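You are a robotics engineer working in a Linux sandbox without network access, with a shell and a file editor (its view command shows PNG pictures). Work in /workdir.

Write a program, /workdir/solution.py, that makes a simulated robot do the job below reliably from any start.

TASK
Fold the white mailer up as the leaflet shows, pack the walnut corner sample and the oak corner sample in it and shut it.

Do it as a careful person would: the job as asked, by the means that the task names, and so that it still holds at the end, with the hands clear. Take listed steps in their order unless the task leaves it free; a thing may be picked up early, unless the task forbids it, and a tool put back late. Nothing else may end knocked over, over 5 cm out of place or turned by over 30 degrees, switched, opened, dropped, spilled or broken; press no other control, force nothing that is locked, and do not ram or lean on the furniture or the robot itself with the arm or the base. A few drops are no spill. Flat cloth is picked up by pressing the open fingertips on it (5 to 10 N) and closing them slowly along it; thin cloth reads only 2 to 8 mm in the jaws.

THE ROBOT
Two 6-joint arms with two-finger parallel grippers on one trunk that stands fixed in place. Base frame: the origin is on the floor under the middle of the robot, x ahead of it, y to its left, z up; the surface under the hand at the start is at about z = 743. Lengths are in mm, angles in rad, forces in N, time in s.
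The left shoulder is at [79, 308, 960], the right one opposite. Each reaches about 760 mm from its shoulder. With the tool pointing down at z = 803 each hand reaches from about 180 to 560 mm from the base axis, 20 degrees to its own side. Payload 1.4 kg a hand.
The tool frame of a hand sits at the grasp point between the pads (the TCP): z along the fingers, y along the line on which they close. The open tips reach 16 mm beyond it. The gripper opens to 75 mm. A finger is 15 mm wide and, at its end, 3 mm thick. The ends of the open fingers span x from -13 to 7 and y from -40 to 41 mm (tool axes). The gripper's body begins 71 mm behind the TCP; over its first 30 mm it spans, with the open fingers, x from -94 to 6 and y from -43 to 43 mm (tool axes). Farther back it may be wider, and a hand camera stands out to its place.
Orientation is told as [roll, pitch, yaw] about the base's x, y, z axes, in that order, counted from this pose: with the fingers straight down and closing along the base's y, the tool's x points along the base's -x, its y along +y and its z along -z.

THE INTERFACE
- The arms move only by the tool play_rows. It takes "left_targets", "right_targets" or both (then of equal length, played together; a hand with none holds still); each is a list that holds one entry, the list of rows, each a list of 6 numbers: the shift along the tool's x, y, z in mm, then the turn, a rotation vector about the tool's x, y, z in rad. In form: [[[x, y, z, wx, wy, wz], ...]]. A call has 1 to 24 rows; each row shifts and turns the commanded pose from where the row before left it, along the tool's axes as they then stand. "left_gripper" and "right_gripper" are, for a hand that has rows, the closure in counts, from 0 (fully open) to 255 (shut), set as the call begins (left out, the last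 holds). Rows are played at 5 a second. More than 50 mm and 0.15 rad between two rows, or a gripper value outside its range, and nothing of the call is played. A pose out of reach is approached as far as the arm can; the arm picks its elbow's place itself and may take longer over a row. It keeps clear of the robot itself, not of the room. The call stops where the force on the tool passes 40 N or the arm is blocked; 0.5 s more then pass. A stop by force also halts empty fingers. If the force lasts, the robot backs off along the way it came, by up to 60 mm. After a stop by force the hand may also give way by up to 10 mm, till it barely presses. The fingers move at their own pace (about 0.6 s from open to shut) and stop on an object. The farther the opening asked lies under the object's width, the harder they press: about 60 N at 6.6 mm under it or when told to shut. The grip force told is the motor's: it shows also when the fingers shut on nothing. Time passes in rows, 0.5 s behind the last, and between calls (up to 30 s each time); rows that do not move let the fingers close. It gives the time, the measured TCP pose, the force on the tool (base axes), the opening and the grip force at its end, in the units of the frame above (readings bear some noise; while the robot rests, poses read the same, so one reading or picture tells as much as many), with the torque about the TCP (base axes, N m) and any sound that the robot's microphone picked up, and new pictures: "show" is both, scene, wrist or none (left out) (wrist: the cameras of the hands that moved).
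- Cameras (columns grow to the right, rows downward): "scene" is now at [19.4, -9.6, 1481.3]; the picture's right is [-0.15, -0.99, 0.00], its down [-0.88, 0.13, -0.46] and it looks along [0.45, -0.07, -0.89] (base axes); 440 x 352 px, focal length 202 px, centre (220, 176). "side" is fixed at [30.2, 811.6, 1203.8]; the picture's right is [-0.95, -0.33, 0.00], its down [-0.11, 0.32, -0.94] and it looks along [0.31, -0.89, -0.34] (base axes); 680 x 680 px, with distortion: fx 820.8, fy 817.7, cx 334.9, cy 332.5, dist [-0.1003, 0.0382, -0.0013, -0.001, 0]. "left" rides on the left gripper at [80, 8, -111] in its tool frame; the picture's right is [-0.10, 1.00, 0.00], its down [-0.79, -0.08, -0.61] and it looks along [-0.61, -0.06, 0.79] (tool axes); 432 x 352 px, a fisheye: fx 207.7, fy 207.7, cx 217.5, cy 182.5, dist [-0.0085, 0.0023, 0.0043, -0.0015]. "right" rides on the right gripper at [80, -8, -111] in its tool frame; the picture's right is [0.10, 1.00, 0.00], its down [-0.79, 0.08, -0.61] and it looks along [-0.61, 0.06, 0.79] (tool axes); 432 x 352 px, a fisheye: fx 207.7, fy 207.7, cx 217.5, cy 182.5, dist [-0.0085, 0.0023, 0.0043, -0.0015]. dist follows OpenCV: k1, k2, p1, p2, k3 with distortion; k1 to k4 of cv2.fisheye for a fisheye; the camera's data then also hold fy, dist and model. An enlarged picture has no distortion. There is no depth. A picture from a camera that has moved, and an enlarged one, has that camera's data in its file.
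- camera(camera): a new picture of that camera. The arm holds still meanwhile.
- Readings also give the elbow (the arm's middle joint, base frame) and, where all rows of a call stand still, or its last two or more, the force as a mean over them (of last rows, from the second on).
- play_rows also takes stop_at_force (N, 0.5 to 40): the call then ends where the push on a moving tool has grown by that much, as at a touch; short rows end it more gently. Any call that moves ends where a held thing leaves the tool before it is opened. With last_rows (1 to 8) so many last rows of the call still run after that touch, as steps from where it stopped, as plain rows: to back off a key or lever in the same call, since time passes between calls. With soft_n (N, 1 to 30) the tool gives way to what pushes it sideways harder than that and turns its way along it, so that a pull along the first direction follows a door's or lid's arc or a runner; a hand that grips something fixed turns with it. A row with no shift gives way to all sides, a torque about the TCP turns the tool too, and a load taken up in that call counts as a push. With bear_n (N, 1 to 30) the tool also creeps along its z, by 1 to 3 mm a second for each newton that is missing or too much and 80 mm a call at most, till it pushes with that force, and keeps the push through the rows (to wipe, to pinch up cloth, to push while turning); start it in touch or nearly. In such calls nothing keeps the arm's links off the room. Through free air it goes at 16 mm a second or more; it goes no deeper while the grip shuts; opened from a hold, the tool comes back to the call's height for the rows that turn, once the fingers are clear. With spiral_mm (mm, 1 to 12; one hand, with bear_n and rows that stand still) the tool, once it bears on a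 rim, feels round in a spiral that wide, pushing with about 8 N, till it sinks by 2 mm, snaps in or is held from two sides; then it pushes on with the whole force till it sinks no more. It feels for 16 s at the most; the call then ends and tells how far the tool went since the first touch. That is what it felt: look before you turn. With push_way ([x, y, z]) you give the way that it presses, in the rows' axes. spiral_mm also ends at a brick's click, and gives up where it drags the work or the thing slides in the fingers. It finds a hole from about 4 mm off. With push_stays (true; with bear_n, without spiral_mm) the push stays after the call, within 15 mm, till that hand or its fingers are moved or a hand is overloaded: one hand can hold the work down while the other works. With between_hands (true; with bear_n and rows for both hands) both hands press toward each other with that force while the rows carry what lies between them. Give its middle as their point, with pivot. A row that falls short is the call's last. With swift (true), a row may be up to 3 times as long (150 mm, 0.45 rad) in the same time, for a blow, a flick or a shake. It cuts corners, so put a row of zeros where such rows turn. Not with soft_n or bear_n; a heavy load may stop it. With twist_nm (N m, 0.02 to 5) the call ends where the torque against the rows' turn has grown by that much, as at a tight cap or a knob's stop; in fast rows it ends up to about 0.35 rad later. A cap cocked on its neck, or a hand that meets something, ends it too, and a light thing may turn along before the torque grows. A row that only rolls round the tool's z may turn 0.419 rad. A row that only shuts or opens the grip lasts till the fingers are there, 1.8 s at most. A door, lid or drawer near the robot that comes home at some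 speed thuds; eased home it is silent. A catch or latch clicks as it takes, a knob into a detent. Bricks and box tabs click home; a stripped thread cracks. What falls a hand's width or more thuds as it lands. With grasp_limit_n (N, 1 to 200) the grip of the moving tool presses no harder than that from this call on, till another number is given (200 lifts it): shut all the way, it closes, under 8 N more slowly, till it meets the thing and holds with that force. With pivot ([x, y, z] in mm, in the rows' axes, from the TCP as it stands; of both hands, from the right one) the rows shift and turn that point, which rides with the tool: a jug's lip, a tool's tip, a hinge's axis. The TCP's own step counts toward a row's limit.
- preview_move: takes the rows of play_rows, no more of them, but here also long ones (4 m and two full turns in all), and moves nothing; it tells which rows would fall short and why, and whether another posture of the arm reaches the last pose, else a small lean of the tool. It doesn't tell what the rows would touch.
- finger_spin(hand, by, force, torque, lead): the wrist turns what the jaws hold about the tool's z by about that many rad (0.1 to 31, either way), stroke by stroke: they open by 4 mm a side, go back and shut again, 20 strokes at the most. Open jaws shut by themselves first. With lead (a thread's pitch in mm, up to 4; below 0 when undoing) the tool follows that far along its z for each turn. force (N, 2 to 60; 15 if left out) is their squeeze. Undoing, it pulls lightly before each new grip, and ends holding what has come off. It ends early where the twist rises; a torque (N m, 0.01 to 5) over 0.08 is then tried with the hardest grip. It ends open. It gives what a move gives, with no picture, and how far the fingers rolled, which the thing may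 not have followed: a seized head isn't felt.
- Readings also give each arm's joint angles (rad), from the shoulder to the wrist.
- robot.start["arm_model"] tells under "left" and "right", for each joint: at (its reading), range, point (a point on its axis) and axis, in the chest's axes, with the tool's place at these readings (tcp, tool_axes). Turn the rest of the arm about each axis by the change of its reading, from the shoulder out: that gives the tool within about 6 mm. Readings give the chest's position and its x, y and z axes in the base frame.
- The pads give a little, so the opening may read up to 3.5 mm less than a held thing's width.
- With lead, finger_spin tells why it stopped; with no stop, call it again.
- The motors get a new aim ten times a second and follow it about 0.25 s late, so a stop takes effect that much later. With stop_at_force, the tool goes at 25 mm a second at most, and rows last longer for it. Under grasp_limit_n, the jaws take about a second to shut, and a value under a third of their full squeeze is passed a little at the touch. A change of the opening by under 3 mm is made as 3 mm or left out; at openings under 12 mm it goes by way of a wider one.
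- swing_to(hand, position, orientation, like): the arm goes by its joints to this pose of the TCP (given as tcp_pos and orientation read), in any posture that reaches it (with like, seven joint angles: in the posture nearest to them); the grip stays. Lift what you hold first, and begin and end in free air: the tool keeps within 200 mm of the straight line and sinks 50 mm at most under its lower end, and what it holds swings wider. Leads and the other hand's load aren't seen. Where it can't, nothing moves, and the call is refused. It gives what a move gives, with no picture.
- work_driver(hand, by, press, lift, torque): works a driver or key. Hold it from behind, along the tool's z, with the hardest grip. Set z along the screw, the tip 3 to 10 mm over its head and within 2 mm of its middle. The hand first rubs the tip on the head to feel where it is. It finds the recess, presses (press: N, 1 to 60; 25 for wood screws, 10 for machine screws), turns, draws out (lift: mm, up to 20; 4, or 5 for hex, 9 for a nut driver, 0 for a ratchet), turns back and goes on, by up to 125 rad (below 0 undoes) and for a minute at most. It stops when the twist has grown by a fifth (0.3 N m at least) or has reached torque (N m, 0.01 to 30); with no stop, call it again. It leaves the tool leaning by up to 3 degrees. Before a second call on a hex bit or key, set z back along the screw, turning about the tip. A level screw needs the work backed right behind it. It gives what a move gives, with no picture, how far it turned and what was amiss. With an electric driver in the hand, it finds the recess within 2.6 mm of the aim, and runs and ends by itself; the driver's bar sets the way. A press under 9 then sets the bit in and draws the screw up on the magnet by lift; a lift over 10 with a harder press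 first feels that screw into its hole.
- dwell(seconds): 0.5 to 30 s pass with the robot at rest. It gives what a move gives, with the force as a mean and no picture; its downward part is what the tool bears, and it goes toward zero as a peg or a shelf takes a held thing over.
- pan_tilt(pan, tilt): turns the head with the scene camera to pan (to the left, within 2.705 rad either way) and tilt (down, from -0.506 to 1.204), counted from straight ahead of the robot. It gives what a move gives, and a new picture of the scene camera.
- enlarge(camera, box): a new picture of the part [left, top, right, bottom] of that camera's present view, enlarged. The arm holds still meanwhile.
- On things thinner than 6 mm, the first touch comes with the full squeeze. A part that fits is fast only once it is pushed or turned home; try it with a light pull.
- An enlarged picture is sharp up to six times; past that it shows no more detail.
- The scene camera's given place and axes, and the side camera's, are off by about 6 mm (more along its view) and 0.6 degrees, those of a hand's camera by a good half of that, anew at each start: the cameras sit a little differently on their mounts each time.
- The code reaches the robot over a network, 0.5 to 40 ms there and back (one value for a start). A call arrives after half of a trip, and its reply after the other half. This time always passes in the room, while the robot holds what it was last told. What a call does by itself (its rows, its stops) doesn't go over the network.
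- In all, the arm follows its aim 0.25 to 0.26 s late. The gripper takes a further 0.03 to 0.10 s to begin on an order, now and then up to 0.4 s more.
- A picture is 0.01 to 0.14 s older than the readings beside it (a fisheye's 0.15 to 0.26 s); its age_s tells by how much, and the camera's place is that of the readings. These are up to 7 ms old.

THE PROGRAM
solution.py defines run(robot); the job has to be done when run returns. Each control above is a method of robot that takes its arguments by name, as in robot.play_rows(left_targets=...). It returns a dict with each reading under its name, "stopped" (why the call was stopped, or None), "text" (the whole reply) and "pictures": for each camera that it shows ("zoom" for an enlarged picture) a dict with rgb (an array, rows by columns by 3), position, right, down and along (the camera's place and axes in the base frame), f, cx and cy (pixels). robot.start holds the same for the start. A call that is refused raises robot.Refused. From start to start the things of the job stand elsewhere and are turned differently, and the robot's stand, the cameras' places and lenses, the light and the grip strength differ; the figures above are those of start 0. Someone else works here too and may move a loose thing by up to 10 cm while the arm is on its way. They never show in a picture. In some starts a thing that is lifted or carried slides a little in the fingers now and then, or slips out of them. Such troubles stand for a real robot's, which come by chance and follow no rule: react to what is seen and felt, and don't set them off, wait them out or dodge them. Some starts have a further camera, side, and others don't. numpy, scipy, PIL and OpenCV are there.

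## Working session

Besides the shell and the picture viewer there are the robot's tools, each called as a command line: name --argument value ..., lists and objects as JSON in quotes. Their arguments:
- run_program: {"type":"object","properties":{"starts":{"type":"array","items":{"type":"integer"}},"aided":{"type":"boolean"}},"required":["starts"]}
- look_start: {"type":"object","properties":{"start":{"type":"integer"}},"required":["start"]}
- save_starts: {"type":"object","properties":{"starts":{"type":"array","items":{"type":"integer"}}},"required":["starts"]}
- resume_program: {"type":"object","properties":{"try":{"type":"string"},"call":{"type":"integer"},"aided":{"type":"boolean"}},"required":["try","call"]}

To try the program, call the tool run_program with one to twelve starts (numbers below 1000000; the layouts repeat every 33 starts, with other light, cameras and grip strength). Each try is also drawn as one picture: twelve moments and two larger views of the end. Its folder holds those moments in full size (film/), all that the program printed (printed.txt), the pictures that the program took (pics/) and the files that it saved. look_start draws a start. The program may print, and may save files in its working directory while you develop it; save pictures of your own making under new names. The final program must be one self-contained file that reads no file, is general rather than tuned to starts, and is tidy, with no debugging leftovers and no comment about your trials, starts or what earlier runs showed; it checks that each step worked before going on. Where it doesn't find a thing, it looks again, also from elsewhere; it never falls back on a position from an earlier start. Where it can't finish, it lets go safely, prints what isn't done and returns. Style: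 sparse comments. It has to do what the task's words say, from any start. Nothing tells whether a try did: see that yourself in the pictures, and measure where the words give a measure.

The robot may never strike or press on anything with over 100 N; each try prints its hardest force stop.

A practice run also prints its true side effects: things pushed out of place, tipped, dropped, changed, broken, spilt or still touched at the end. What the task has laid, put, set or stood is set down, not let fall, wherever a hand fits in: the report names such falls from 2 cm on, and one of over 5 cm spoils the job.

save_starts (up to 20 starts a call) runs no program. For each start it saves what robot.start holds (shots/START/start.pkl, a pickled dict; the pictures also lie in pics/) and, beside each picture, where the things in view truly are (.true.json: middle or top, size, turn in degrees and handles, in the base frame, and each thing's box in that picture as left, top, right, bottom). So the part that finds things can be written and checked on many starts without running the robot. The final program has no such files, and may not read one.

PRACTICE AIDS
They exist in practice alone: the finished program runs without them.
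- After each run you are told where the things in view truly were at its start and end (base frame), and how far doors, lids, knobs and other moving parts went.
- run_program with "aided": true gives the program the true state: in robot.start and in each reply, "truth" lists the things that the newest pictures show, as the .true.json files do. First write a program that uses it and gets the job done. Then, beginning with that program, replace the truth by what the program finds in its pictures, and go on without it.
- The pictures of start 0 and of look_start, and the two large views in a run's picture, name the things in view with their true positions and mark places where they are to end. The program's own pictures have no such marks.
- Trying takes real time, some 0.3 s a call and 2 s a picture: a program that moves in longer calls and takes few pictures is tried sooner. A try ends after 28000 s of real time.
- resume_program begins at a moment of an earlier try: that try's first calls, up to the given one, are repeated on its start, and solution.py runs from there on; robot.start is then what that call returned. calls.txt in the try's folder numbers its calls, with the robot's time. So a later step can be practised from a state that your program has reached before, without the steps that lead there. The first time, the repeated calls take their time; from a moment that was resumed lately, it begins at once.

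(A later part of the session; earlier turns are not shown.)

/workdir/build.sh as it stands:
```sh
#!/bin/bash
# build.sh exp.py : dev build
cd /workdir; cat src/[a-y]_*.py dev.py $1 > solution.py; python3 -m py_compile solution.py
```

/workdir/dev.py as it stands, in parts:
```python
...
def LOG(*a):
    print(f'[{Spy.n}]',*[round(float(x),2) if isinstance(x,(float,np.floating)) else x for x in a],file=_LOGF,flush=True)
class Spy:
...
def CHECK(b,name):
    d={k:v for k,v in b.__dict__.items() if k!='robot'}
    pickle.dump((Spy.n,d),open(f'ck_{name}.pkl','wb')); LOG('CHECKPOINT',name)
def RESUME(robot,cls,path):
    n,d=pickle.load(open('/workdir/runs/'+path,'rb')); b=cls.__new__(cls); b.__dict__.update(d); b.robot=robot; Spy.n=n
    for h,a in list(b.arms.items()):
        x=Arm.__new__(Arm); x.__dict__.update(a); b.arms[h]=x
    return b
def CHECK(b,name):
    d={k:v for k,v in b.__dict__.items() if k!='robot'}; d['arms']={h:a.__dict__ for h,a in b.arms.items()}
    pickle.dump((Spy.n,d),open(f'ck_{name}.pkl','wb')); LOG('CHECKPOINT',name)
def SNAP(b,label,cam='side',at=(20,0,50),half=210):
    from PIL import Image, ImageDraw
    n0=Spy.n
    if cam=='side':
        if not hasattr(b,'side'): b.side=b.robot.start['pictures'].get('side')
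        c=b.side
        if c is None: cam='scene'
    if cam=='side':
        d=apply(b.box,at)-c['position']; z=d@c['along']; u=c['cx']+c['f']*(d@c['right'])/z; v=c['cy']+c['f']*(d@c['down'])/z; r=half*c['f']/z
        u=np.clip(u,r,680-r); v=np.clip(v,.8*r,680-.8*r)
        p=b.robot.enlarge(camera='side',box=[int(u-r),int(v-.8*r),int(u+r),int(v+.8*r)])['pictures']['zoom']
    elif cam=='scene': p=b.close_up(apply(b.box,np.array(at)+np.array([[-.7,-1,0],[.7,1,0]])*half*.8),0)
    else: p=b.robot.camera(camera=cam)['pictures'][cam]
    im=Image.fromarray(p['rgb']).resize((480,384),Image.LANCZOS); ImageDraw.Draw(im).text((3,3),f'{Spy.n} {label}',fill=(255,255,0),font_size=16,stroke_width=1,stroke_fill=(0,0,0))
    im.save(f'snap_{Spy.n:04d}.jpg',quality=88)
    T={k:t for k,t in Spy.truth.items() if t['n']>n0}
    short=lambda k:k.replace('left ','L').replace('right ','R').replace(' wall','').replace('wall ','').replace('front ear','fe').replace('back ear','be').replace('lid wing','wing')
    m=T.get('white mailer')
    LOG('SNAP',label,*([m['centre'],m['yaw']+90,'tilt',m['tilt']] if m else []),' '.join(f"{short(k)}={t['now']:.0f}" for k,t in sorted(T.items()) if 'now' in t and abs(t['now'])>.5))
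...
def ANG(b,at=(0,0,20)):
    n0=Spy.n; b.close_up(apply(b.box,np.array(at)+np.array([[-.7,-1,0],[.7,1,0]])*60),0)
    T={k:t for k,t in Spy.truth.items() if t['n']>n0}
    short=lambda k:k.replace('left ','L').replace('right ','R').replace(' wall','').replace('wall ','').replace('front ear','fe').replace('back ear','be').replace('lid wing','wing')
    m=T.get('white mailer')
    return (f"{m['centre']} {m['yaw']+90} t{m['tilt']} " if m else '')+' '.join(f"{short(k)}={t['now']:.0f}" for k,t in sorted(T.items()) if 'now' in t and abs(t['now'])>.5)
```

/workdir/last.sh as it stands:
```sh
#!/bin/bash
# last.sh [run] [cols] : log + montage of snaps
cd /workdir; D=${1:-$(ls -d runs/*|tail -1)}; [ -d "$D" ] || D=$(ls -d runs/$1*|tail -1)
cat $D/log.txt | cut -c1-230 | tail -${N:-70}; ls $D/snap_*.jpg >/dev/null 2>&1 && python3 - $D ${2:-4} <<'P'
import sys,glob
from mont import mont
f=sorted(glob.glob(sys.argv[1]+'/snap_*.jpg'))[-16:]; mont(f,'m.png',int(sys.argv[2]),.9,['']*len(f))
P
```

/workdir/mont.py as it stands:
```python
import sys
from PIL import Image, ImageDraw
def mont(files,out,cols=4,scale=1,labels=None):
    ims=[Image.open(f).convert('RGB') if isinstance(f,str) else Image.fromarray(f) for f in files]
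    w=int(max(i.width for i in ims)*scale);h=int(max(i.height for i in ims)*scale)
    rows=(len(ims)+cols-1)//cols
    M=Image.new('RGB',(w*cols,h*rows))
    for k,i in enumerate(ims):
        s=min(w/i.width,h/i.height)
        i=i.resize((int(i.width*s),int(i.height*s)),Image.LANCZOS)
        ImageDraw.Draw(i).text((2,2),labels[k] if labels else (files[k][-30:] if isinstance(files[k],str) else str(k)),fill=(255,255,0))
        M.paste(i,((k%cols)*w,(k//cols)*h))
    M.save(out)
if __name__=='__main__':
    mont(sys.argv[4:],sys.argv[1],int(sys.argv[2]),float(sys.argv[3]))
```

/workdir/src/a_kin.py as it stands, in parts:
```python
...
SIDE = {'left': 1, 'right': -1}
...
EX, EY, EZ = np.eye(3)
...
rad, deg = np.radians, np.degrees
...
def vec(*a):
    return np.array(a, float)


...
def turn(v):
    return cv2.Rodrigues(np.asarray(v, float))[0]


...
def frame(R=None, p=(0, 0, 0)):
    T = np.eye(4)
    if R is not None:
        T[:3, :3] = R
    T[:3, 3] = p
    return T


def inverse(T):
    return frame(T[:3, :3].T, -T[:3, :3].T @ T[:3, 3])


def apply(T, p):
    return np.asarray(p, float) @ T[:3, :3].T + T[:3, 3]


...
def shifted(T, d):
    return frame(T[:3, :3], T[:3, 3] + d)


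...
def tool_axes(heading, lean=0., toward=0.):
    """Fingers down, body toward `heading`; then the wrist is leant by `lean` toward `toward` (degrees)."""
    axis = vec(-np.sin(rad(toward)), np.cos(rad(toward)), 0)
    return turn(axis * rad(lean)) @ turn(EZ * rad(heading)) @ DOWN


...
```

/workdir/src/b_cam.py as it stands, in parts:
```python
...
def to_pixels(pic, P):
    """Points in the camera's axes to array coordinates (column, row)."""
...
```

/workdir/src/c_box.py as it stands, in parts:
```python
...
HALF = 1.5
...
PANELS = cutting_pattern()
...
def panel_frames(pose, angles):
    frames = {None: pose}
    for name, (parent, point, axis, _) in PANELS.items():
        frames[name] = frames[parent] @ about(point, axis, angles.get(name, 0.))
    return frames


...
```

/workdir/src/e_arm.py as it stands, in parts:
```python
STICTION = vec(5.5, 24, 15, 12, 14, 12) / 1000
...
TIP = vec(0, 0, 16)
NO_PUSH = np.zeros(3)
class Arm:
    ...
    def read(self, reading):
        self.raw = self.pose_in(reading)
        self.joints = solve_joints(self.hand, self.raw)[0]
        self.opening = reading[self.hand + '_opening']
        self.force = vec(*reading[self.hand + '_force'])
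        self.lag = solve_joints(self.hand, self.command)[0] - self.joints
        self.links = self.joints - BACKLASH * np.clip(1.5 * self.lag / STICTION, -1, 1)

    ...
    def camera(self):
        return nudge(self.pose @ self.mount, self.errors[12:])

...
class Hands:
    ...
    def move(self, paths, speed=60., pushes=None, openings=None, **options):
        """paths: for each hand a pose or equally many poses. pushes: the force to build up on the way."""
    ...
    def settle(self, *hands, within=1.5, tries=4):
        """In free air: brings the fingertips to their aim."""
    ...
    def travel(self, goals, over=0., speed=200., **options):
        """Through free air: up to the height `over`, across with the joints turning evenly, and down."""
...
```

View /workdir/m.png

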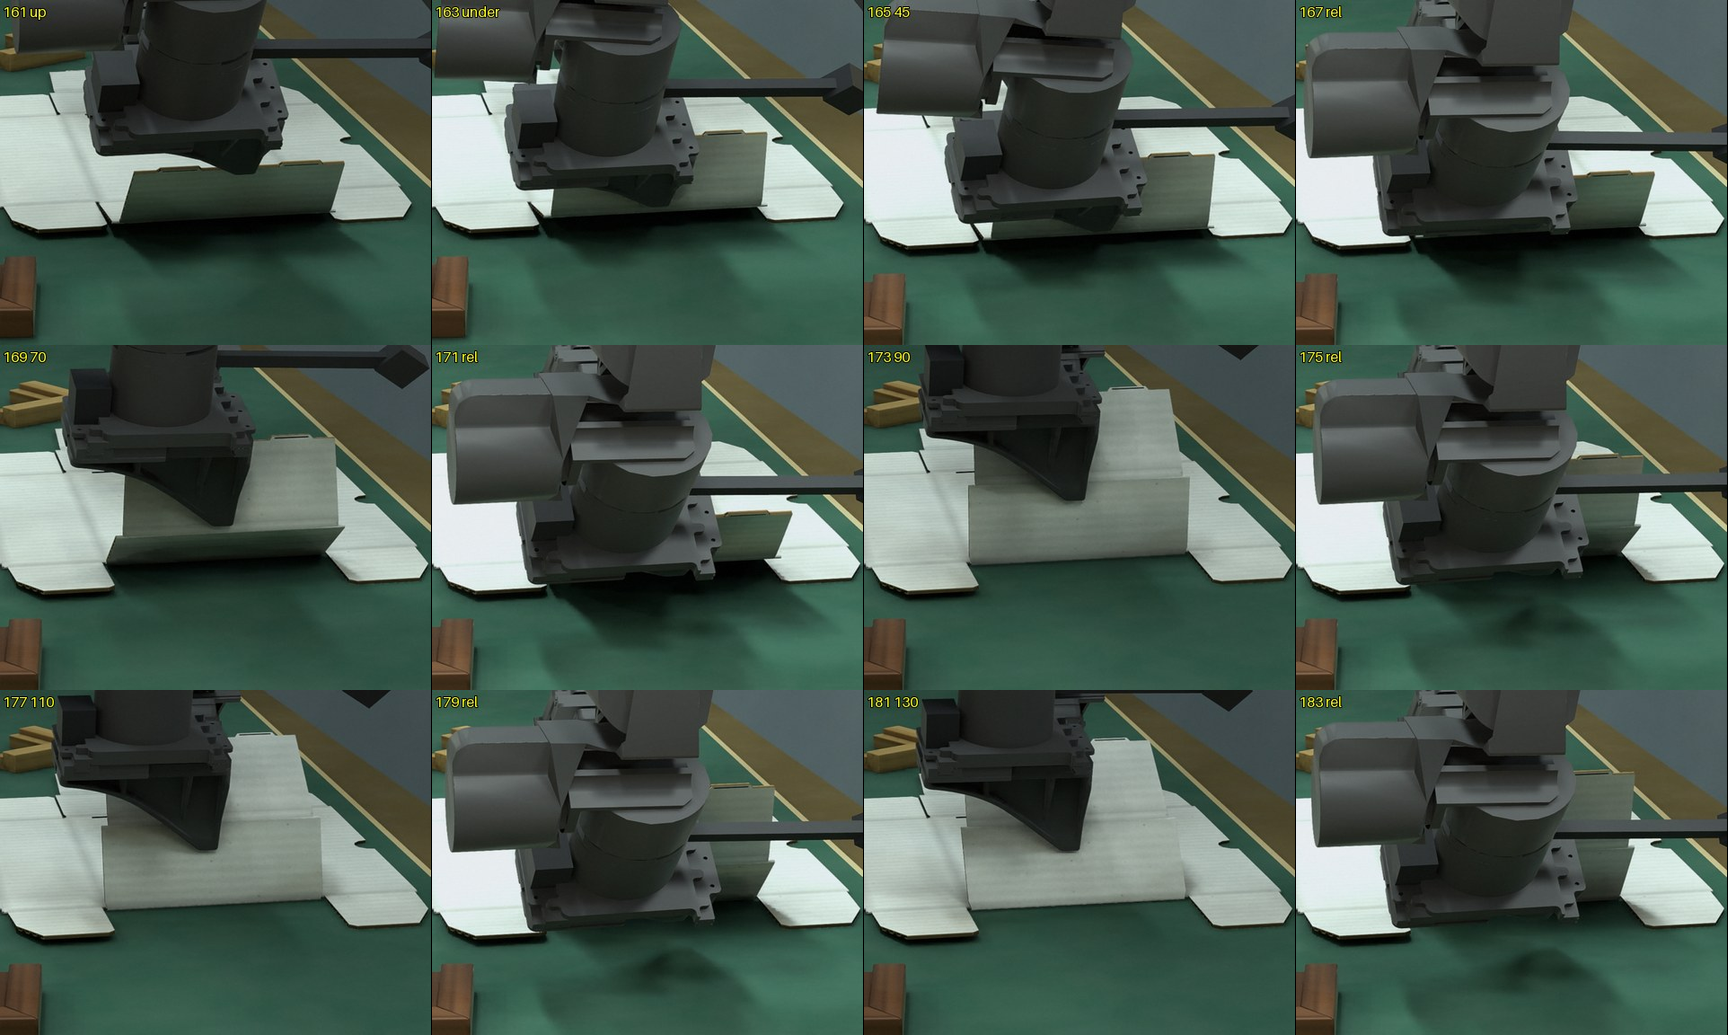

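```bash
cd /workdir
cat > t9.py <<'E'
import json,numpy as np,cv2
c=json.load(open('start0/pics/000_side.json'));print(c.keys())
K=np.array([[c['f'],0,c['cx']],[0,c['fy'],c['cy']],[0,0,1]])
R=np.array([c['right'],c['down'],c['along']]).T
for uv in [(328,634),(450,388),(400,490),(560,668)]:
    xy=cv2.undistortPoints(np.array([[uv]],float),K,np.array(c['dist']))[0,0]; d=R@np.r_[xy,1]
    for z in (880,893,905): print(uv,z,np.round(c['position']+d*(z-c['position'][2])/d[2]))
uv=(523,545)
xy=cv2.undistortPoints(np.array([[uv]],float),K,np.array(c['dist']))[0,0]; d=R@np.r_[xy,1];print(c['position']+d*(300-c['position'][1])/d[1])
E
python3 t9.py
cat >> dev.py <<'E'
NAMES={'front wall':'front','back wall':'back','lid':'lid','tuck flap':'tuck'}
for _s in SIDE: NAMES.update({f'{_s} {a}':f'{_s} {c}' for a,c in [('front ear','front ear'),('back ear','back ear'),('outer wall','outer'),('wall top','top'),('inner wall','inner'),('lid wing','wing')]})
def TRUE(b,at=(0,0,20)):
    s=ANG(b,at)
    for k,t in Spy.truth.items():
        if k in NAMES: b.angles[NAMES[k]]=t['now']
    return s
E
cat > exp.py <<'E'
def where(b,name,p,**ang): return apply(panel_frames(np.eye(4),{**b.angles,**ang})[name],p)
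def at(b,p,axes,pt=TIP): R=tool_axes(*axes); return b.box@frame(R,vec(*p)-R@pt)
def W(b,v): return b.box[:3,:3]@vec(*v)
def hold(b,h,x,y,axes=None,F=18):
    s=SIDE[h]; axes=axes or (-90*s,35,90*s); b.arms[h].point=TIP
    b.travel({h:at(b,(x,y,14),axes)},over=b.table+110,openings={h:0}); b.settle(h,within=3)
    b.move({h:at(b,(x,y,4),axes)},20,pushes={h:-3*EZ}); b.move({},pushes={h:-F*EZ})
def letgo(b,h,d=(0,0,60)):
    b.move({},pushes={h:NO_PUSH}); b.move({h:shifted(b.arms[h].goal,W(b,d))},100)
def tip(b,h): a=b.arms[h]; return apply(inverse(b.box)@a.pose,a.point),b.box[:3,:3].T@a.force
def lift(b,h,name,edge,axes,F=10,to=70,over=70):
    out=np.cross(EZ,PANELS[name][2]); R=tool_axes(*axes)
    pt=vec(np.clip(-40*R[2,0],-6,6),-2.3*np.sign(R[:,1]@out),16); b.arms[h].point=pt
    e=vec(*edge,-HALF)
    b.travel({h:at(b,e+7*out+10*EZ,axes,pt)},over=b.table+over,openings={h:0}); b.settle(h)
    b.move({h:at(b,e+7*out-EZ,axes,pt)},20,pushes={h:-4*EZ})
    b.move({h:at(b,e-out-1.5*EZ,axes,pt)},20,pushes={h:W(b,-F*out-4*EZ)}); LOG('seat',name,*tip(b,h))
    for a0,a1 in ((0,10),(10,30),(30,50),(50,to)):
        P=[at(b,where(b,name,e,**{name:a}),axes,pt) for a in np.linspace(a0,a1,5)[1:]]
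        a=rad(min(a1,40))
        b.move({h:P},25,pushes={h:W(b,-F*(1-a1/120)*(np.cos(a)*out+np.sin(a)*EZ))}); LOG('  ',a1,*tip(b,h),TRUE(b,e))
    b.move({},pushes={h:NO_PUSH})
    b.move({h:[at(b,where(b,name,e+d*out,**{name:a}),axes,pt) for a,d in ((to-15,0),(to-30,3),(30,15))]},60); LOG('rel',TRUE(b,e))
def bend(b,h,name,edge,axes,peaks,depth=18):
    out=np.cross(EZ,PANELS[name][2]); pt=b.arms[h].point; e=vec(*edge,-HALF)
    def P(a): return where(b,name,e,**{name:a})-depth*EZ if a<90 else where(b,name,e-depth*out,**{name:a})
    for pk in peaks:
        a0=max(b.angles.get(name,0)-5,20)
        b.move({h:at(b,P(a0)+8*out,axes,pt)},60)
        b.move({h:[at(b,P(a),axes,pt) for a in np.linspace(a0,pk,12)]},50); 
        n=np.cos(rad(pk))*EZ-np.sin(rad(pk))*out
        LOG('  peak',pk,P(pk),*tip(b,h),TRUE(b,e))
        b.move({},pushes={h:W(b,4*n)}); LOG('  +4N',*tip(b,h)); SNAP(b,f'{name} {pk}',at=P(90),half=120)
        b.move({},pushes={h:NO_PUSH})
        b.move({h:[at(b,P(a),axes,pt) for a in np.linspace(pk,40,8)]},80); LOG('  rest',TRUE(b,e))
def run(robot):
    b=RESUME(Spy(robot),Bench,'006_start22/ck_cal.pkl')
    for a in b.arms.values(): a.way,a.friction=np.zeros(6),np.array([STICTION,STICTION])
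    L,R='left','right'
    hold(b,R,35,-70)
    ax=(-90,20,90)
    lift(b,L,'front',(-129.7,50),ax); 
    if b.angles['front']>15: bend(b,L,'front',(-129.7,50),ax,(130,172))
    ax=(0,30,180)
    b.move({L:shifted(b.arms[L].goal,80*EZ)},150)
    lift(b,L,'left wing',(200,151.3),ax,F=8,over=110)
    if b.angles['left wing']>15: bend(b,L,'left wing',(200,151.3),ax,(130,175),15)
    b.move({L:shifted(b.arms[L].goal,80*EZ)},150); CHECK(b,'a')
E
./build.sh exp.py
```

```text
dict_keys(['position', 'right', 'down', 'along', 'f', 'cx', 'cy', 'fy', 'dist', 'model', 'age_s'])
(328, 634) 880 [158. 453. 880.]
(328, 634) 893 [153. 467. 893.]
(328, 634) 905 [148. 480. 905.]
(450, 388) 880 [164.  79. 880.]
(450, 388) 893 [158. 108. 893.]
(450, 388) 905 [153. 135. 905.]
(400, 490) 880 [161. 282. 880.]
(400, 490) 893 [155. 303. 893.]
(400, 490) 905 [151. 323. 905.]
(560, 668) 880 [ 28. 439. 880.]
(560, 668) 893 [ 28. 454. 893.]
(560, 668) 905 [ 28. 468. 905.]
[ 63.97540958 300.         862.5063625 ]
```

resume_program --try "006_start22" --call 45 --aided true

```text
start 22: the program ran to its end; ended at 144 s after 46 calls; force stops 0; side effects: sample mailer is still touched; picture: runs/012_start22/film.png
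truly, at the start (base frame, mm): white mailer middle [394.0, 32.0, 758.0], turned -81.0 degrees; walnut corner sample middle [514.0, 326.0, 766.0], turned -88.0 degrees; white mailer inside top [398.0, 32.0, 759.0], turned -81.0 degrees; oak corner sample middle [520.0, -260.0, 766.0], turned -50.0 degrees; white mailer left front ear middle [277.0, 150.0, 758.0], turned to -0.0 degrees (shut 90.0, open 0.0); white mailer left outer wall middle [372.0, 170.0, 758.0], turned to 0.0 degrees (shut 90.0, open 0.0); white mailer left wall top middle [366.0, 204.0, 758.0], turned to -0.0 degrees (shut 90.0, open 0.0); white mailer left inner wall middle [361.0, 238.0, 758.0], turned to -0.0 degrees (shut 90.0, open 0.0); white mailer front wall middle [297.0, 16.0, 758.0], turned to 0.0 degrees (shut 90.0, open 0.0); white mailer left back ear middle [468.0, 180.0, 758.0], turned to 0.0 degrees (shut 90.0, open 0.0); white mailer back wall middle [491.0, 47.0, 758.0], turned to 0.0 degrees (shut 90.0, open 0.0); white mailer right front ear middle [320.0, -117.0, 758.0], turned to -0.0 degrees (shut 90.0, open 0.0); white mailer left lid wing middle [568.0, 182.0, 758.0], turned to 0.0 degrees (shut 90.0, open 0.0); white mailer right outer wall middle [416.0, -106.0, 758.0], turned to 0.0 degrees (shut 90.0, open 0.0); white mailer lid middle [586.0, 63.0, 758.0], turned to -0.0 degrees (shut 90.0, open 0.0); packing work board middle [523.0, -49.0, 752.0], turned -81.0 degrees
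truly, at the end (base frame, mm): white mailer middle [396.0, 33.0, 758.0], turned -82.0 degrees; walnut corner sample middle [514.0, 326.0, 766.0], turned -88.0 degrees; white mailer inside top [400.0, 34.0, 759.0], turned -82.0 degrees; oak corner sample middle [520.0, -260.0, 766.0], turned -50.0 degrees; white mailer right outer wall middle [415.0, -106.0, 758.0], turned to 0.0 degrees (shut 90.0, open 0.0); white mailer right back ear middle [510.0, -87.0, 758.0], turned to 0.0 degrees (shut 90.0, open 0.0); packing work board middle [523.0, -49.0, 752.0], turned -81.0 degrees; white mailer right wall top middle [420.0, -140.0, 758.0], turned to -0.0 degrees (shut 90.0, open 0.0); white mailer back wall middle [493.0, 47.0, 758.0], turned to -0.0 degrees (shut 90.0, open 0.0); white mailer right inner wall middle [425.0, -174.0, 758.0], turned to -0.0 degrees (shut 90.0, open 0.0); white mailer right front ear middle [319.0, -114.0, 758.0], turned to 0.0 degrees (shut 90.0, open 0.0); white mailer left lid wing middle [573.0, 180.0, 758.0], turned to 0.3 degrees (shut 90.0, open 0.0); white mailer front wall middle [299.0, 19.0, 758.0], turned to 0.7 degrees (shut 90.0, open 0.0); white mailer left back ear middle [473.0, 180.0, 758.0], turned to 0.0 degrees (shut 90.0, open 0.0); white mailer right lid wing middle [607.0, -59.0, 758.0], turned to 0.0 degrees (shut 90.0, open 0.0); white mailer lid middle [588.0, 60.0, 758.0], turned to 0.0 degrees (shut 90.0, open 0.0)
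truly, parts that move: white mailer left front ear turns from 90 (shut) to 0 (open) degrees: -0 at the start, -0 to -0 on the way, 0 at the end; white mailer left outer wall turns from 90 (shut) to 0 (open) degrees: 0 at the start, 0 to 0 on the way, 0 at the end; white mailer left wall top turns from 90 (shut) to 0 (open) degrees: -0 at the start, -0 to -0 on the way, 0 at the end; white mailer left inner wall turns from 90 (shut) to 0 (open) degrees: -0 at the start, -0 to -0 on the way, -0 at the end; white mailer front wall turns from 90 (shut) to 0 (open) degrees: 0 at the start, 0 to 0.7 on the way, 0.7 at the end; white mailer left back ear turns from 90 (shut) to 0 (open) degrees: 0 at the start, 0 to 0 on the way, 0 at the end; white mailer back wall turns from 90 (shut) to 0 (open) degrees: 0 at the start, 0 to 1.4 on the way, -0 at the end; white mailer right front ear turns from 90 (shut) to 0 (open) degrees: -0 at the start, -0 to -0 on the way, 0 at the end
```

```bash
cd /workdir && ./last.sh
```

```text
[61] seat front [-126.7   57.7   -2.5] [-13.2   3.6   6.9]
[63]    10 [-113.6   55.2    7.8] [-2.7  0.8 -5.5] [396.0, 33.0, 758.0] 8.0 t0 front=1
[65]    30 [-89.4  46.3  33.8] [-0.7 -1.3 -4.8] [396.0, 33.0, 758.0] 8.0 t0 front=1
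[67]    50 [-86.1  50.3  46.1] [-0.4 -0.5 -3.9] [396.0, 33.0, 758.0] 8.0 t0 front=1
[69]    70 [-74.5  50.5  55.7] [-5.1  3.5  1.1] [396.0, 33.0, 758.0] 8.0 t0 front=1
[72] rel [396.0, 33.0, 758.0] 8.0 t0 front=1
[79] seat left wing [195.5 144.5  -3. ] [-9.1 12.   6.7]
[81]    10 [196.6 145.4  -1.4] [ 1.5  4.9 -4.1] [396.0, 33.0, 758.0] 8.0 t0 front=1
[83]    30 [195.6 144.2  10.3] [ 1.8  5.9 -4.7] [396.0, 33.0, 758.0] 8.0 t0 back=1 front=1 Lwing=8
[85]    50 [185.7 113.1  29.4] [ 0.8  0.5 -4.8] [396.0, 33.0, 758.0] 8.0 t0 front=1
[87]    70 [191.9 101.8  44.9] [-9.2  5.2 -0.4] [396.0, 33.0, 758.0] 8.0 t0 front=1
[90] rel [396.0, 33.0, 758.0] 8.0 t0 front=1
[91] CHECKPOINT a
```

```bash
cd /workdir && python3 - <<'E'
s=open('dev.py').read()
s=s.replace("    else: p=b.robot.camera(camera=cam)['pictures'][cam]","""    elif half<100:
        pic=b.robot.camera(camera=cam)['pictures'][cam] if not hasattr(b,'w'+cam) else getattr(b,'w'+cam); setattr(b,'w'+cam,pic)
        u,v=to_pixels(pic,apply(inverse(b.arms[cam].mount),b.arms[cam].point)); r=half*1.4
        p=b.robot.enlarge(camera=cam,box=[int(u-r),int(v-.8*r),int(u+r),int(v+.8*r)])['pictures']['zoom']
    else: p=b.robot.camera(camera=cam)['pictures'][cam]""")
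open('dev.py','w').write(s)
s=open('exp.py').read()
open('lib0.py','w').write(s[:s.index('def run')])
E
cat > e.py <<'E'
def run(robot):
    b=RESUME(Spy(robot),Bench,'006_start22/ck_cal.pkl')
    for a in b.arms.values(): a.way,a.friction=np.zeros(6),np.array([STICTION,STICTION])
    L,R='left','right'
    hold(b,R,35,-70); CHECK(b,'hold')
    h=L; name='front'; e=vec(-129.7,50,-HALF); out=-EX
    for op,F in ((0,8),(50,8)):
        axes=(-90,0,0); Rm=tool_axes(*axes)
        pt=vec(0,(op/2 if op else -2.3)*np.sign(Rm[:,1]@out),16); b.arms[h].point=pt
        S=lambda l:(LOG(l,*tip(b,h),TRUE(b,e)),SNAP(b,l,h,half=22))
        b.travel({h:at(b,e+7*out+10*EZ,axes,pt)},over=b.table+70,openings={h:op}); b.settle(h)
        b.move({h:at(b,e+7*out-EZ,axes,pt)},20,pushes={h:-4*EZ}); S('down')
        b.move({h:at(b,e-out-1.5*EZ,axes,pt)},20,pushes={h:W(b,-F*out-4*EZ)}); S('seat')
        b.move({},pushes={h:W(b,-F*out)}); S('0')
        for a in (4,8,14):
            b.move({h:at(b,where(b,name,e,**{name:a}),axes,pt)},15); S(str(a))
        letgo(b,h,(-20,0,30))
E
cat lib0.py e.py > exp.py; ./build.sh exp.py
```

```text
(no output)
```

resume_program --try "006_start22" --call 45 --aided true

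```text
start 22: the program ran to its end; ended at 136 s after 61 calls; force stops 0; side effects: sample mailer is still touched; picture: runs/013_start22/film.png
truly, at the start (base frame, mm): white mailer middle [394.0, 32.0, 758.0], turned -81.0 degrees; walnut corner sample middle [514.0, 326.0, 766.0], turned -88.0 degrees; white mailer inside top [398.0, 32.0, 759.0], turned -81.0 degrees; oak corner sample middle [520.0, -260.0, 766.0], turned -50.0 degrees; white mailer left front ear middle [277.0, 150.0, 758.0], turned to -0.0 degrees (shut 90.0, open 0.0); white mailer left outer wall middle [372.0, 170.0, 758.0], turned to 0.0 degrees (shut 90.0, open 0.0); white mailer left wall top middle [366.0, 204.0, 758.0], turned to -0.0 degrees (shut 90.0, open 0.0); white mailer left inner wall middle [361.0, 238.0, 758.0], turned to -0.0 degrees (shut 90.0, open 0.0); white mailer front wall middle [297.0, 16.0, 758.0], turned to 0.0 degrees (shut 90.0, open 0.0); white mailer left back ear middle [468.0, 180.0, 758.0], turned to 0.0 degrees (shut 90.0, open 0.0); white mailer back wall middle [491.0, 47.0, 758.0], turned to 0.0 degrees (shut 90.0, open 0.0); white mailer right front ear middle [320.0, -117.0, 758.0], turned to -0.0 degrees (shut 90.0, open 0.0); white mailer left lid wing middle [568.0, 182.0, 758.0], turned to 0.0 degrees (shut 90.0, open 0.0); white mailer right outer wall middle [416.0, -106.0, 758.0], turned to 0.0 degrees (shut 90.0, open 0.0); white mailer lid middle [586.0, 63.0, 758.0], turned to -0.0 degrees (shut 90.0, open 0.0); packing work board middle [523.0, -49.0, 752.0], turned -81.0 degrees
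truly, at the end (base frame, mm): white mailer middle [398.0, 34.0, 758.0], turned -83.0 degrees; walnut corner sample middle [514.0, 326.0, 766.0], turned -88.0 degrees; white mailer inside top [402.0, 34.0, 759.0], turned -83.0 degrees; oak corner sample middle [520.0, -260.0, 766.0], turned -50.0 degrees; white mailer right outer wall middle [415.0, -105.0, 758.0], turned to 0.0 degrees (shut 90.0, open 0.0); white mailer front wall middle [301.0, 22.0, 758.0], turned to -0.0 degrees (shut 90.0, open 0.0); white mailer right back ear middle [511.0, -88.0, 758.0], turned to 0.0 degrees (shut 90.0, open 0.0); packing work board middle [523.0, -49.0, 752.0], turned -81.0 degrees; white mailer right wall top middle [419.0, -140.0, 758.0], turned to -0.0 degrees (shut 90.0, open 0.0); white mailer back wall middle [495.0, 46.0, 758.0], turned to 0.0 degrees (shut 90.0, open 0.0); white mailer left front ear middle [285.0, 156.0, 758.0], turned to 0.0 degrees (shut 90.0, open 0.0); white mailer right inner wall middle [424.0, -174.0, 758.0], turned to -0.0 degrees (shut 90.0, open 0.0); white mailer right front ear middle [319.0, -112.0, 758.0], turned to 0.0 degrees (shut 90.0, open 0.0); white mailer left outer wall middle [381.0, 173.0, 758.0], turned to 0.0 degrees (shut 90.0, open 0.0); white mailer right lid wing middle [607.0, -62.0, 758.0], turned to 0.0 degrees (shut 90.0, open 0.0); white mailer lid middle [591.0, 58.0, 758.0], turned to 0.0 degrees (shut 90.0, open 0.0)
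truly, parts that move: white mailer left front ear turns from 90 (shut) to 0 (open) degrees: -0 at the start, -0 to -0 on the way, 0 at the end; white mailer left outer wall turns from 90 (shut) to 0 (open) degrees: 0 at the start, 0 to 0 on the way, 0 at the end; white mailer left wall top turns from 90 (shut) to 0 (open) degrees: -0 at the start, -0 to -0 on the way, 0 at the end; white mailer left inner wall turns from 90 (shut) to 0 (open) degrees: -0 at the start, -0 to -0 on the way, -0 at the end; white mailer front wall turns from 90 (shut) to 0 (open) degrees: 0 at the start, 0 to 6 on the way, -0 at the end; white mailer left back ear turns from 90 (shut) to 0 (open) degrees: 0 at the start, 0 to 0 on the way, 0 at the end; white mailer back wall turns from 90 (shut) to 0 (open) degrees: 0 at the start, 0 to 0 on the way, 0 at the end; white mailer right front ear turns from 90 (shut) to 0 (open) degrees: -0 at the start, -0 to -0 on the way, 0 at the end
```

```bash
cd /workdir && ./last.sh | grep -v SNAP
```

```text
[52] CHECKPOINT hold
[61] down [-140.1   53.5   -2.5] [ 0.7 -1.  11.6] [394.0, 32.0, 758.0] 9.0 t0 
[65] seat [-127.6   54.    -2.5] [-11.3   5.4   5.5] [394.0, 32.0, 758.0] 9.0 t0 
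[68] 0 [-127.3   53.9   -2.4] [-10.4   4.4   3.3] [394.0, 32.0, 758.0] 9.0 t0 
[71] 4 [-127.1   53.3    1.3] [-5.  -0.4 -4.7] [394.0, 32.0, 758.0] 9.0 t0 front=3
[74] 8 [-126.5   53.6    4.5] [-5.9 -0.  -5.4] [394.0, 32.0, 758.0] 9.0 t0 front=6
[77] 14 [-93.   40.1  21.8] [-0.8  0.5 -3.5] [394.0, 32.0, 758.0] 9.0 t0 
[88] down [-137.9   52.1    0.2] [-0.9  0.7  9.5] [394.0, 32.0, 758.0] 9.0 t0 
[91] seat [-126.4   52.3   -1. ] [-10.8   4.    7.1] [394.0, 32.0, 758.0] 9.0 t0 
[94] 0 [-125.2   52.4   -0.1] [-10.8   4.4   1.7] [395.0, 32.0, 758.0] 9.0 t0 
[97] 4 [-99.7  40.6   8.2] [-0.3 -1.3 -3.3] [398.0, 34.0, 758.0] 7.0 t0 
[100] 8 [-91.1  36.   13.7] [ 0.  -1.7 -1.9] [398.0, 34.0, 758.0] 7.0 t0 
[103] 14 [-87.6  35.5  17.6] [-1.1  0.9 -4.2] [398.0, 34.0, 758.0] 7.0 t0 
```

View /workdir/m.png

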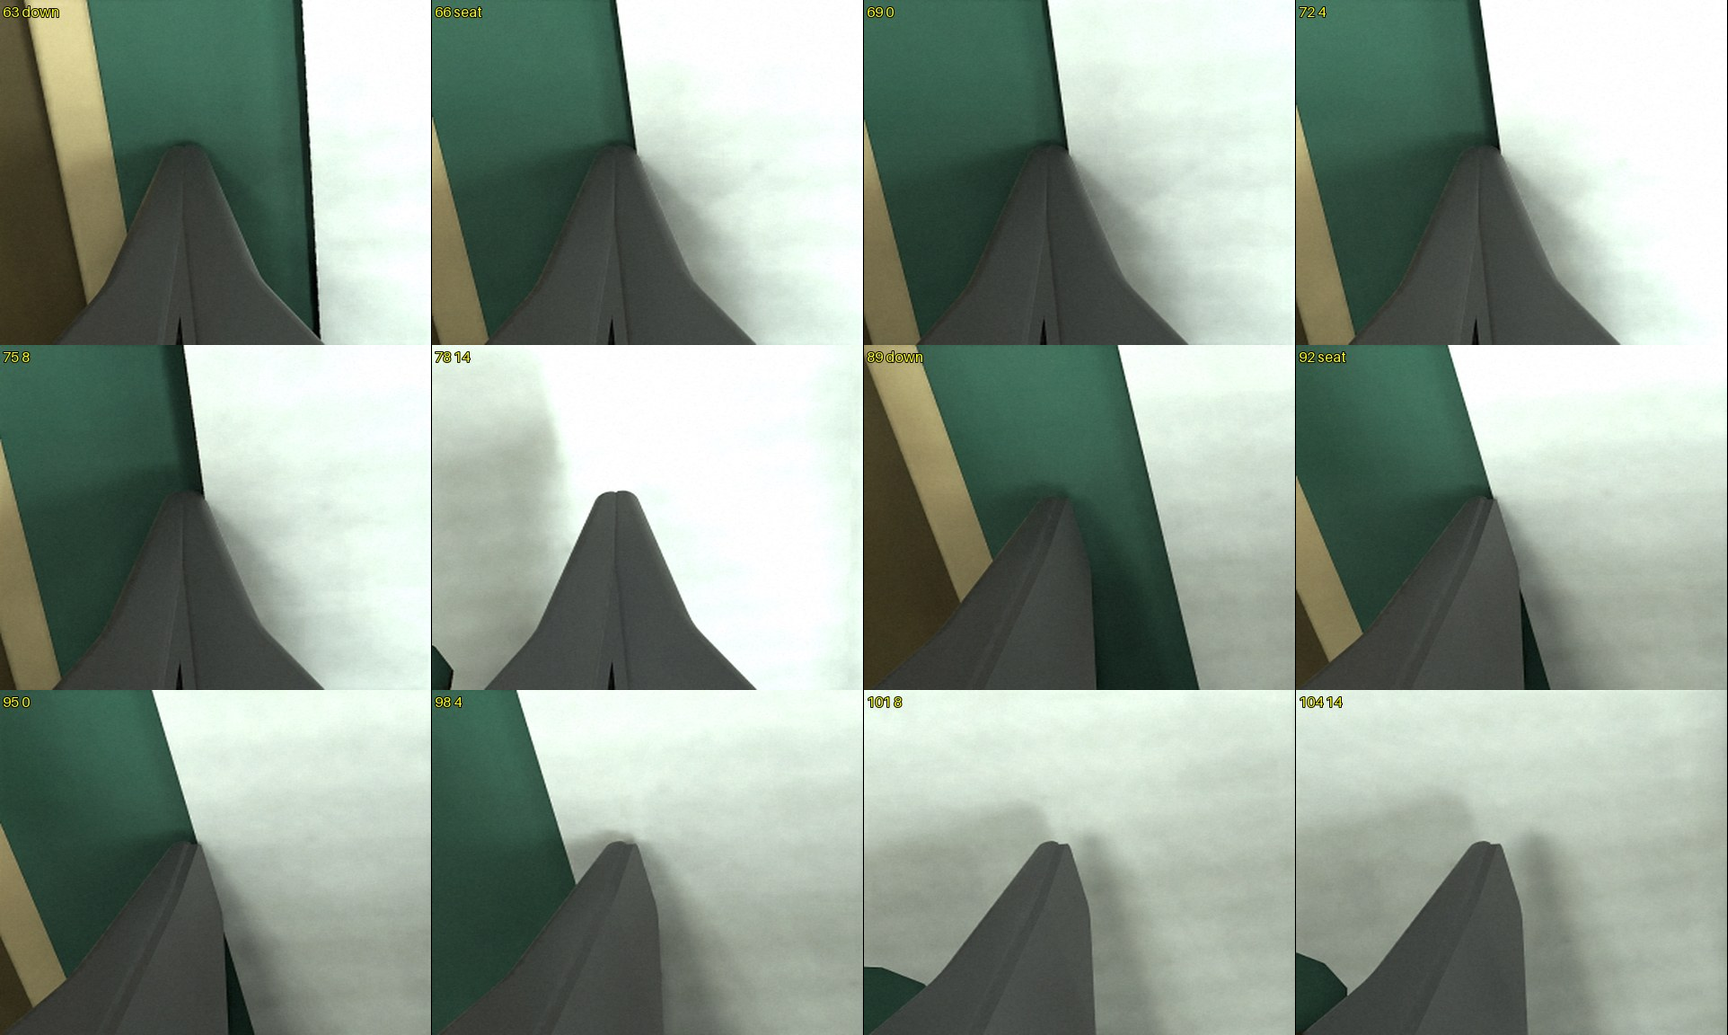

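```bash
cd /workdir && cat > e.py <<'E'
def axes2(out,lean,side,flip):
    # closing along out; wrist leant by lean toward out and by side toward the camera's side
    hd=deg(np.arctan2(out[1],out[0]))+flip*90
    return turn(np.cross(EZ,out)*rad(lean))@tool_axes(hd,side,hd+180)
def run(robot):
    b=RESUME(Spy(robot),Bench,'006_start22/ck_cal.pkl')
    for a in b.arms.values(): a.way,a.friction=np.zeros(6),np.array([STICTION,STICTION])
    L,R='left','right'
    hold(b,R,45,20,F=22); CHECK(b,'hold')
    h=L; name='front'; e=vec(-129.7,35,-HALF); out=-EX
    for op,lean,side,F in ((70,6,0,8),(70,12,0,8),(70,20,0,8),(70,35,0,8),(70,10,15,8),(70,10,30,8),(70,10,0,5),(70,10,0,12),(70,10,-15,8),(70,50,0,8)):
        Rm=axes2(out,lean,side,1)
        pt=vec(np.clip(-40*Rm[2,0],-6,6),op/2*np.sign(Rm[:,1]@out),16); b.arms[h].point=pt
        P=lambda p:b.box@frame(Rm,p-Rm@pt)
        try: b.travel({h:P(e+6*out+10*EZ)},over=b.table+40,openings={h:op})
        except Trouble as t: LOG(t); continue
        b.settle(h)
        b.move({h:P(e+6*out-2*EZ)},20,pushes={h:-4*EZ}); z0=tip(b,h)[0]
        b.move({h:P(e-out-2*EZ)},20,pushes={h:W(b,-F*out-5*EZ)}); LOG(op,lean,side,F,z0,*tip(b,h))
        for a in (8,18):
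            b.move({h:P(where(b,name,e,**{name:a}))},15,pushes={h:W(b,-F*out)}); LOG('     ',a,*tip(b,h),TRUE(b,e))
        letgo(b,h,(-15,0,0))
        b.arms[h].point=TIP
        b.travel({h:at(b,(-120,35,1),(-90,0,0))},over=b.table+40,openings={h:0}); b.move({},pushes={h:-6*EZ}); letgo(b,h,(0,0,20)); LOG('      flat',TRUE(b,e))
E
cat lib0.py e.py > exp.py; ./build.sh exp.py
```

```text
(no output)
```

resume_program --try "006_start22" --call 45 --aided true

```text
start 22: the program ran to its end; ended at 295 s after 196 calls; force stops 0; side effects: post board is still touched; sample mailer is still touched; picture: runs/014_start22/film.png
truly, at the start (base frame, mm): white mailer middle [394.0, 32.0, 758.0], turned -81.0 degrees; walnut corner sample middle [514.0, 326.0, 766.0], turned -88.0 degrees; white mailer inside top [398.0, 32.0, 759.0], turned -81.0 degrees; oak corner sample middle [520.0, -260.0, 766.0], turned -50.0 degrees; white mailer left front ear middle [277.0, 150.0, 758.0], turned to -0.0 degrees (shut 90.0, open 0.0); white mailer left outer wall middle [372.0, 170.0, 758.0], turned to 0.0 degrees (shut 90.0, open 0.0); white mailer left wall top middle [366.0, 204.0, 758.0], turned to -0.0 degrees (shut 90.0, open 0.0); white mailer left inner wall middle [361.0, 238.0, 758.0], turned to -0.0 degrees (shut 90.0, open 0.0); white mailer front wall middle [297.0, 16.0, 758.0], turned to 0.0 degrees (shut 90.0, open 0.0); white mailer left back ear middle [468.0, 180.0, 758.0], turned to 0.0 degrees (shut 90.0, open 0.0); white mailer back wall middle [491.0, 47.0, 758.0], turned to 0.0 degrees (shut 90.0, open 0.0); white mailer right front ear middle [320.0, -117.0, 758.0], turned to -0.0 degrees (shut 90.0, open 0.0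); white mailer left lid wing middle [568.0, 182.0, 758.0], turned to 0.0 degrees (shut 90.0, open 0.0); white mailer right outer wall middle [416.0, -106.0, 758.0], turned to 0.0 degrees (shut 90.0, open 0.0); white mailer lid middle [586.0, 63.0, 758.0], turned to -0.0 degrees (shut 90.0, open 0.0); packing work board middle [523.0, -49.0, 752.0], turned -81.0 degrees
truly, at the end (base frame, mm): white mailer middle [447.0, 31.0, 758.0], turned -80.0 degrees; walnut corner sample middle [514.0, 326.0, 766.0], turned -88.0 degrees; white mailer inside top [451.0, 32.0, 759.0], turned -80.0 degrees; oak corner sample middle [520.0, -260.0, 766.0], turned -50.0 degrees; white mailer front wall middle [351.0, 15.0, 758.0], turned to 0.0 degrees (shut 90.0, open 0.0); white mailer back wall middle [544.0, 48.0, 758.0], turned to -0.0 degrees (shut 90.0, open 0.0); white mailer left front ear middle [330.0, 148.0, 758.0], turned to 0.0 degrees (shut 90.0, open 0.0); white mailer left outer wall middle [424.0, 169.0, 758.0], turned to 0.0 degrees (shut 90.0, open 0.0); packing work board middle [523.0, -49.0, 752.0], turned -81.0 degrees; white mailer right outer wall middle [471.0, -107.0, 758.0], turned to -0.0 degrees (shut 90.0, open 0.0); white mailer left back ear middle [520.0, 180.0, 758.0], turned to 0.1 degrees (shut 90.0, open 0.0); white mailer left wall top middle [418.0, 204.0, 758.0], turned to -0.0 degrees (shut 90.0, open 0.0); white mailer right front ear middle [375.0, -118.0, 758.0], turned to 0.0 degrees (shut 90.0, open 0.0); white mailer right back ear middle [565.0, -85.0, 758.0], turned to 0.1 degrees (shut 90.0, open 0.0); white mailer right wall top middle [477.0, -141.0, 758.0], turned to 0.0 degrees (shut 90.0, open 0.0); white mailer left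 inner wall middle [413.0, 238.0, 758.0], turned to 0.0 degrees (shut 90.0, open 0.0)
truly, parts that move: white mailer left front ear turns from 90 (shut) to 0 (open) degrees: -0 at the start, -0 to -0 on the way, 0 at the end; white mailer left outer wall turns from 90 (shut) to 0 (open) degrees: 0 at the start, 0 to 0 on the way, 0 at the end; white mailer left wall top turns from 90 (shut) to 0 (open) degrees: -0 at the start, -0 to -0 on the way, -0 at the end; white mailer left inner wall turns from 90 (shut) to 0 (open) degrees: -0 at the start, -0 to -0 on the way, 0 at the end; white mailer front wall turns from 90 (shut) to 0 (open) degrees: 0 at the start, 0 to 1.3 on the way, 0 at the end; white mailer left back ear turns from 90 (shut) to 0 (open) degrees: 0 at the start, 0 to 0.1 on the way, 0.1 at the end; white mailer back wall turns from 90 (shut) to 0 (open) degrees: 0 at the start, 0 to 0 on the way, -0 at the end; white mailer right front ear turns from 90 (shut) to 0 (open) degrees: -0 at the start, -0 to -0 on the way, 0 at the end
```

```bash
cd /workdir && ./last.sh | grep -v SNAP
```

```text
[181] TEXT stops so far: 1
[182] TEXT stops so far: 1
[183] TEXT stops so far: 1
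[184]       flat [419.0, 31.0, 758.0] 10.0 t0 front=1
[185] TEXT stops so far: 1
[186] TEXT stops so far: 1
[187] TEXT stops so far: 1
[188] TEXT stops so far: 1
[189] TEXT stops so far: 1
[190] TEXT stops so far: 1
[191] TEXT stops so far: 1
[192] TEXT stops so far: 1
[192] 70 10 0 12 [-141.4   33.4   -2.3] [-94.   28.1  -2.4] [-5.   5.   5.2]
[193] TEXT left hand out of reach, approached as far as the arm can: row 1 (row 1: the arm would meet the other arm; short by 8.0 mm and 0.017 rad)
[193] TEXT stops so far: 1
[194]       8 [-77.   20.1  -0.9] [-3.3  1.9 -1.1] [447.0, 31.0, 758.0] 10.0 t0 
[195] TEXT left hand out of reach, approached as far as the arm can: row 1 (row 1: the arm would meet the other arm; short by 3.0 mm and 0.0 rad)
[195] TEXT stops so far: 1
[196]       18 [-76.7  19.9  -0.8] [-2.4  1.5 -0.9] [447.0, 31.0, 758.0] 10.0 t0 
[197] TEXT stops so far: 1
[198] TEXT stops so far: 1
[199] TEXT stops so far: 1
[200] TEXT stops so far: 1
[201] TEXT stops so far: 1
[202] TEXT stops so far: 1
[203]       flat [447.0, 31.0, 758.0] 10.0 t0 
[204] TEXT stops so far: 1
[205] TEXT stops so far: 1
[206] TEXT stops so far: 1
[207] TEXT stops so far: 1
[208] TEXT stops so far: 1
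[209] TEXT stops so far: 1
[210] TEXT stops so far: 1
[211] TEXT stops so far: 1
[211] 70 10 -15 8 [-143.4   23.7   -4.1] [-133.4   25.2   -4.3] [-11.2   1.1  20.6]
[212] TEXT stops so far: 1
[213]       8 [-116.    24.5   -2.2] [-2.5 -6.2  2.5] [447.0, 31.0, 758.0] 10.0 t0 
[214] TEXT stops so far: 1
[215]       18 [-97.3  22.3  -1.8] [-1.1 -4.1  1.3] [447.0, 31.0, 758.0] 10.0 t0 
[216] TEXT stops so far: 1
[217] TEXT stops so far: 1
[218] TEXT stops so far: 1
[219] TEXT stops so far: 1
[220] TEXT stops so far: 1
[221] TEXT stops so far: 1
[222]       flat [447.0, 31.0, 758.0] 10.0 t0 
[223] TEXT left hand out of reach, approached as far as the arm can: row 7 (row 7: the arm would meet the robot's body; short by 1.0 mm and 0.07 rad)
[223] TEXT stops so far: 1
[224] TEXT stops so far: 1
[225] TEXT stops so far: 1
[226] TEXT stops so far: 1
[227] TEXT stops so far: 1
[228] TEXT left hand out of reach, approached as far as the arm can: row 2 (row 2: the arm would meet the robot's body; short by 7.0 mm and 0.14 rad)
[228] TEXT stops so far: 1
[229] TEXT stops so far: 1
[230] TEXT stops so far: 1
[230] 70 50 0 8 [-159.9   46.8  -10.4] [-158.2   50.3  -10.9] [-8.  -2.3 25.6]
[231] TEXT stops so far: 1
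[232]       8 [-156.4   50.8  -10. ] [-10.5   2.4   8.9] [447.0, 31.0, 758.0] 10.0 t0 
[233] TEXT stops so far: 1
[234]       18 [-151.5   48.9   -9.5] [-11.7   3.1   4.7] [447.0, 31.0, 758.0] 10.0 t0 
[235] TEXT stops so far: 1
[236] TEXT stops so far: 1
[237] TEXT left hand out of reach, approached as far as the arm can: row 11 (row 11: the arm would meet the other arm; short by 4.0 mm and 0.14 rad)
[237] TEXT stops so far: 1
[238] TEXT stops so far: 1
[239] TEXT stops so far: 1
[240] TEXT left hand out of reach, approached as far as the arm can: row 1 (row 1: the arm would meet the other arm; short by 24.0 mm and 0.035 rad)
[240] TEXT stops so far: 1
[241]       flat [447.0, 31.0, 758.0] 10.0 t0 
```

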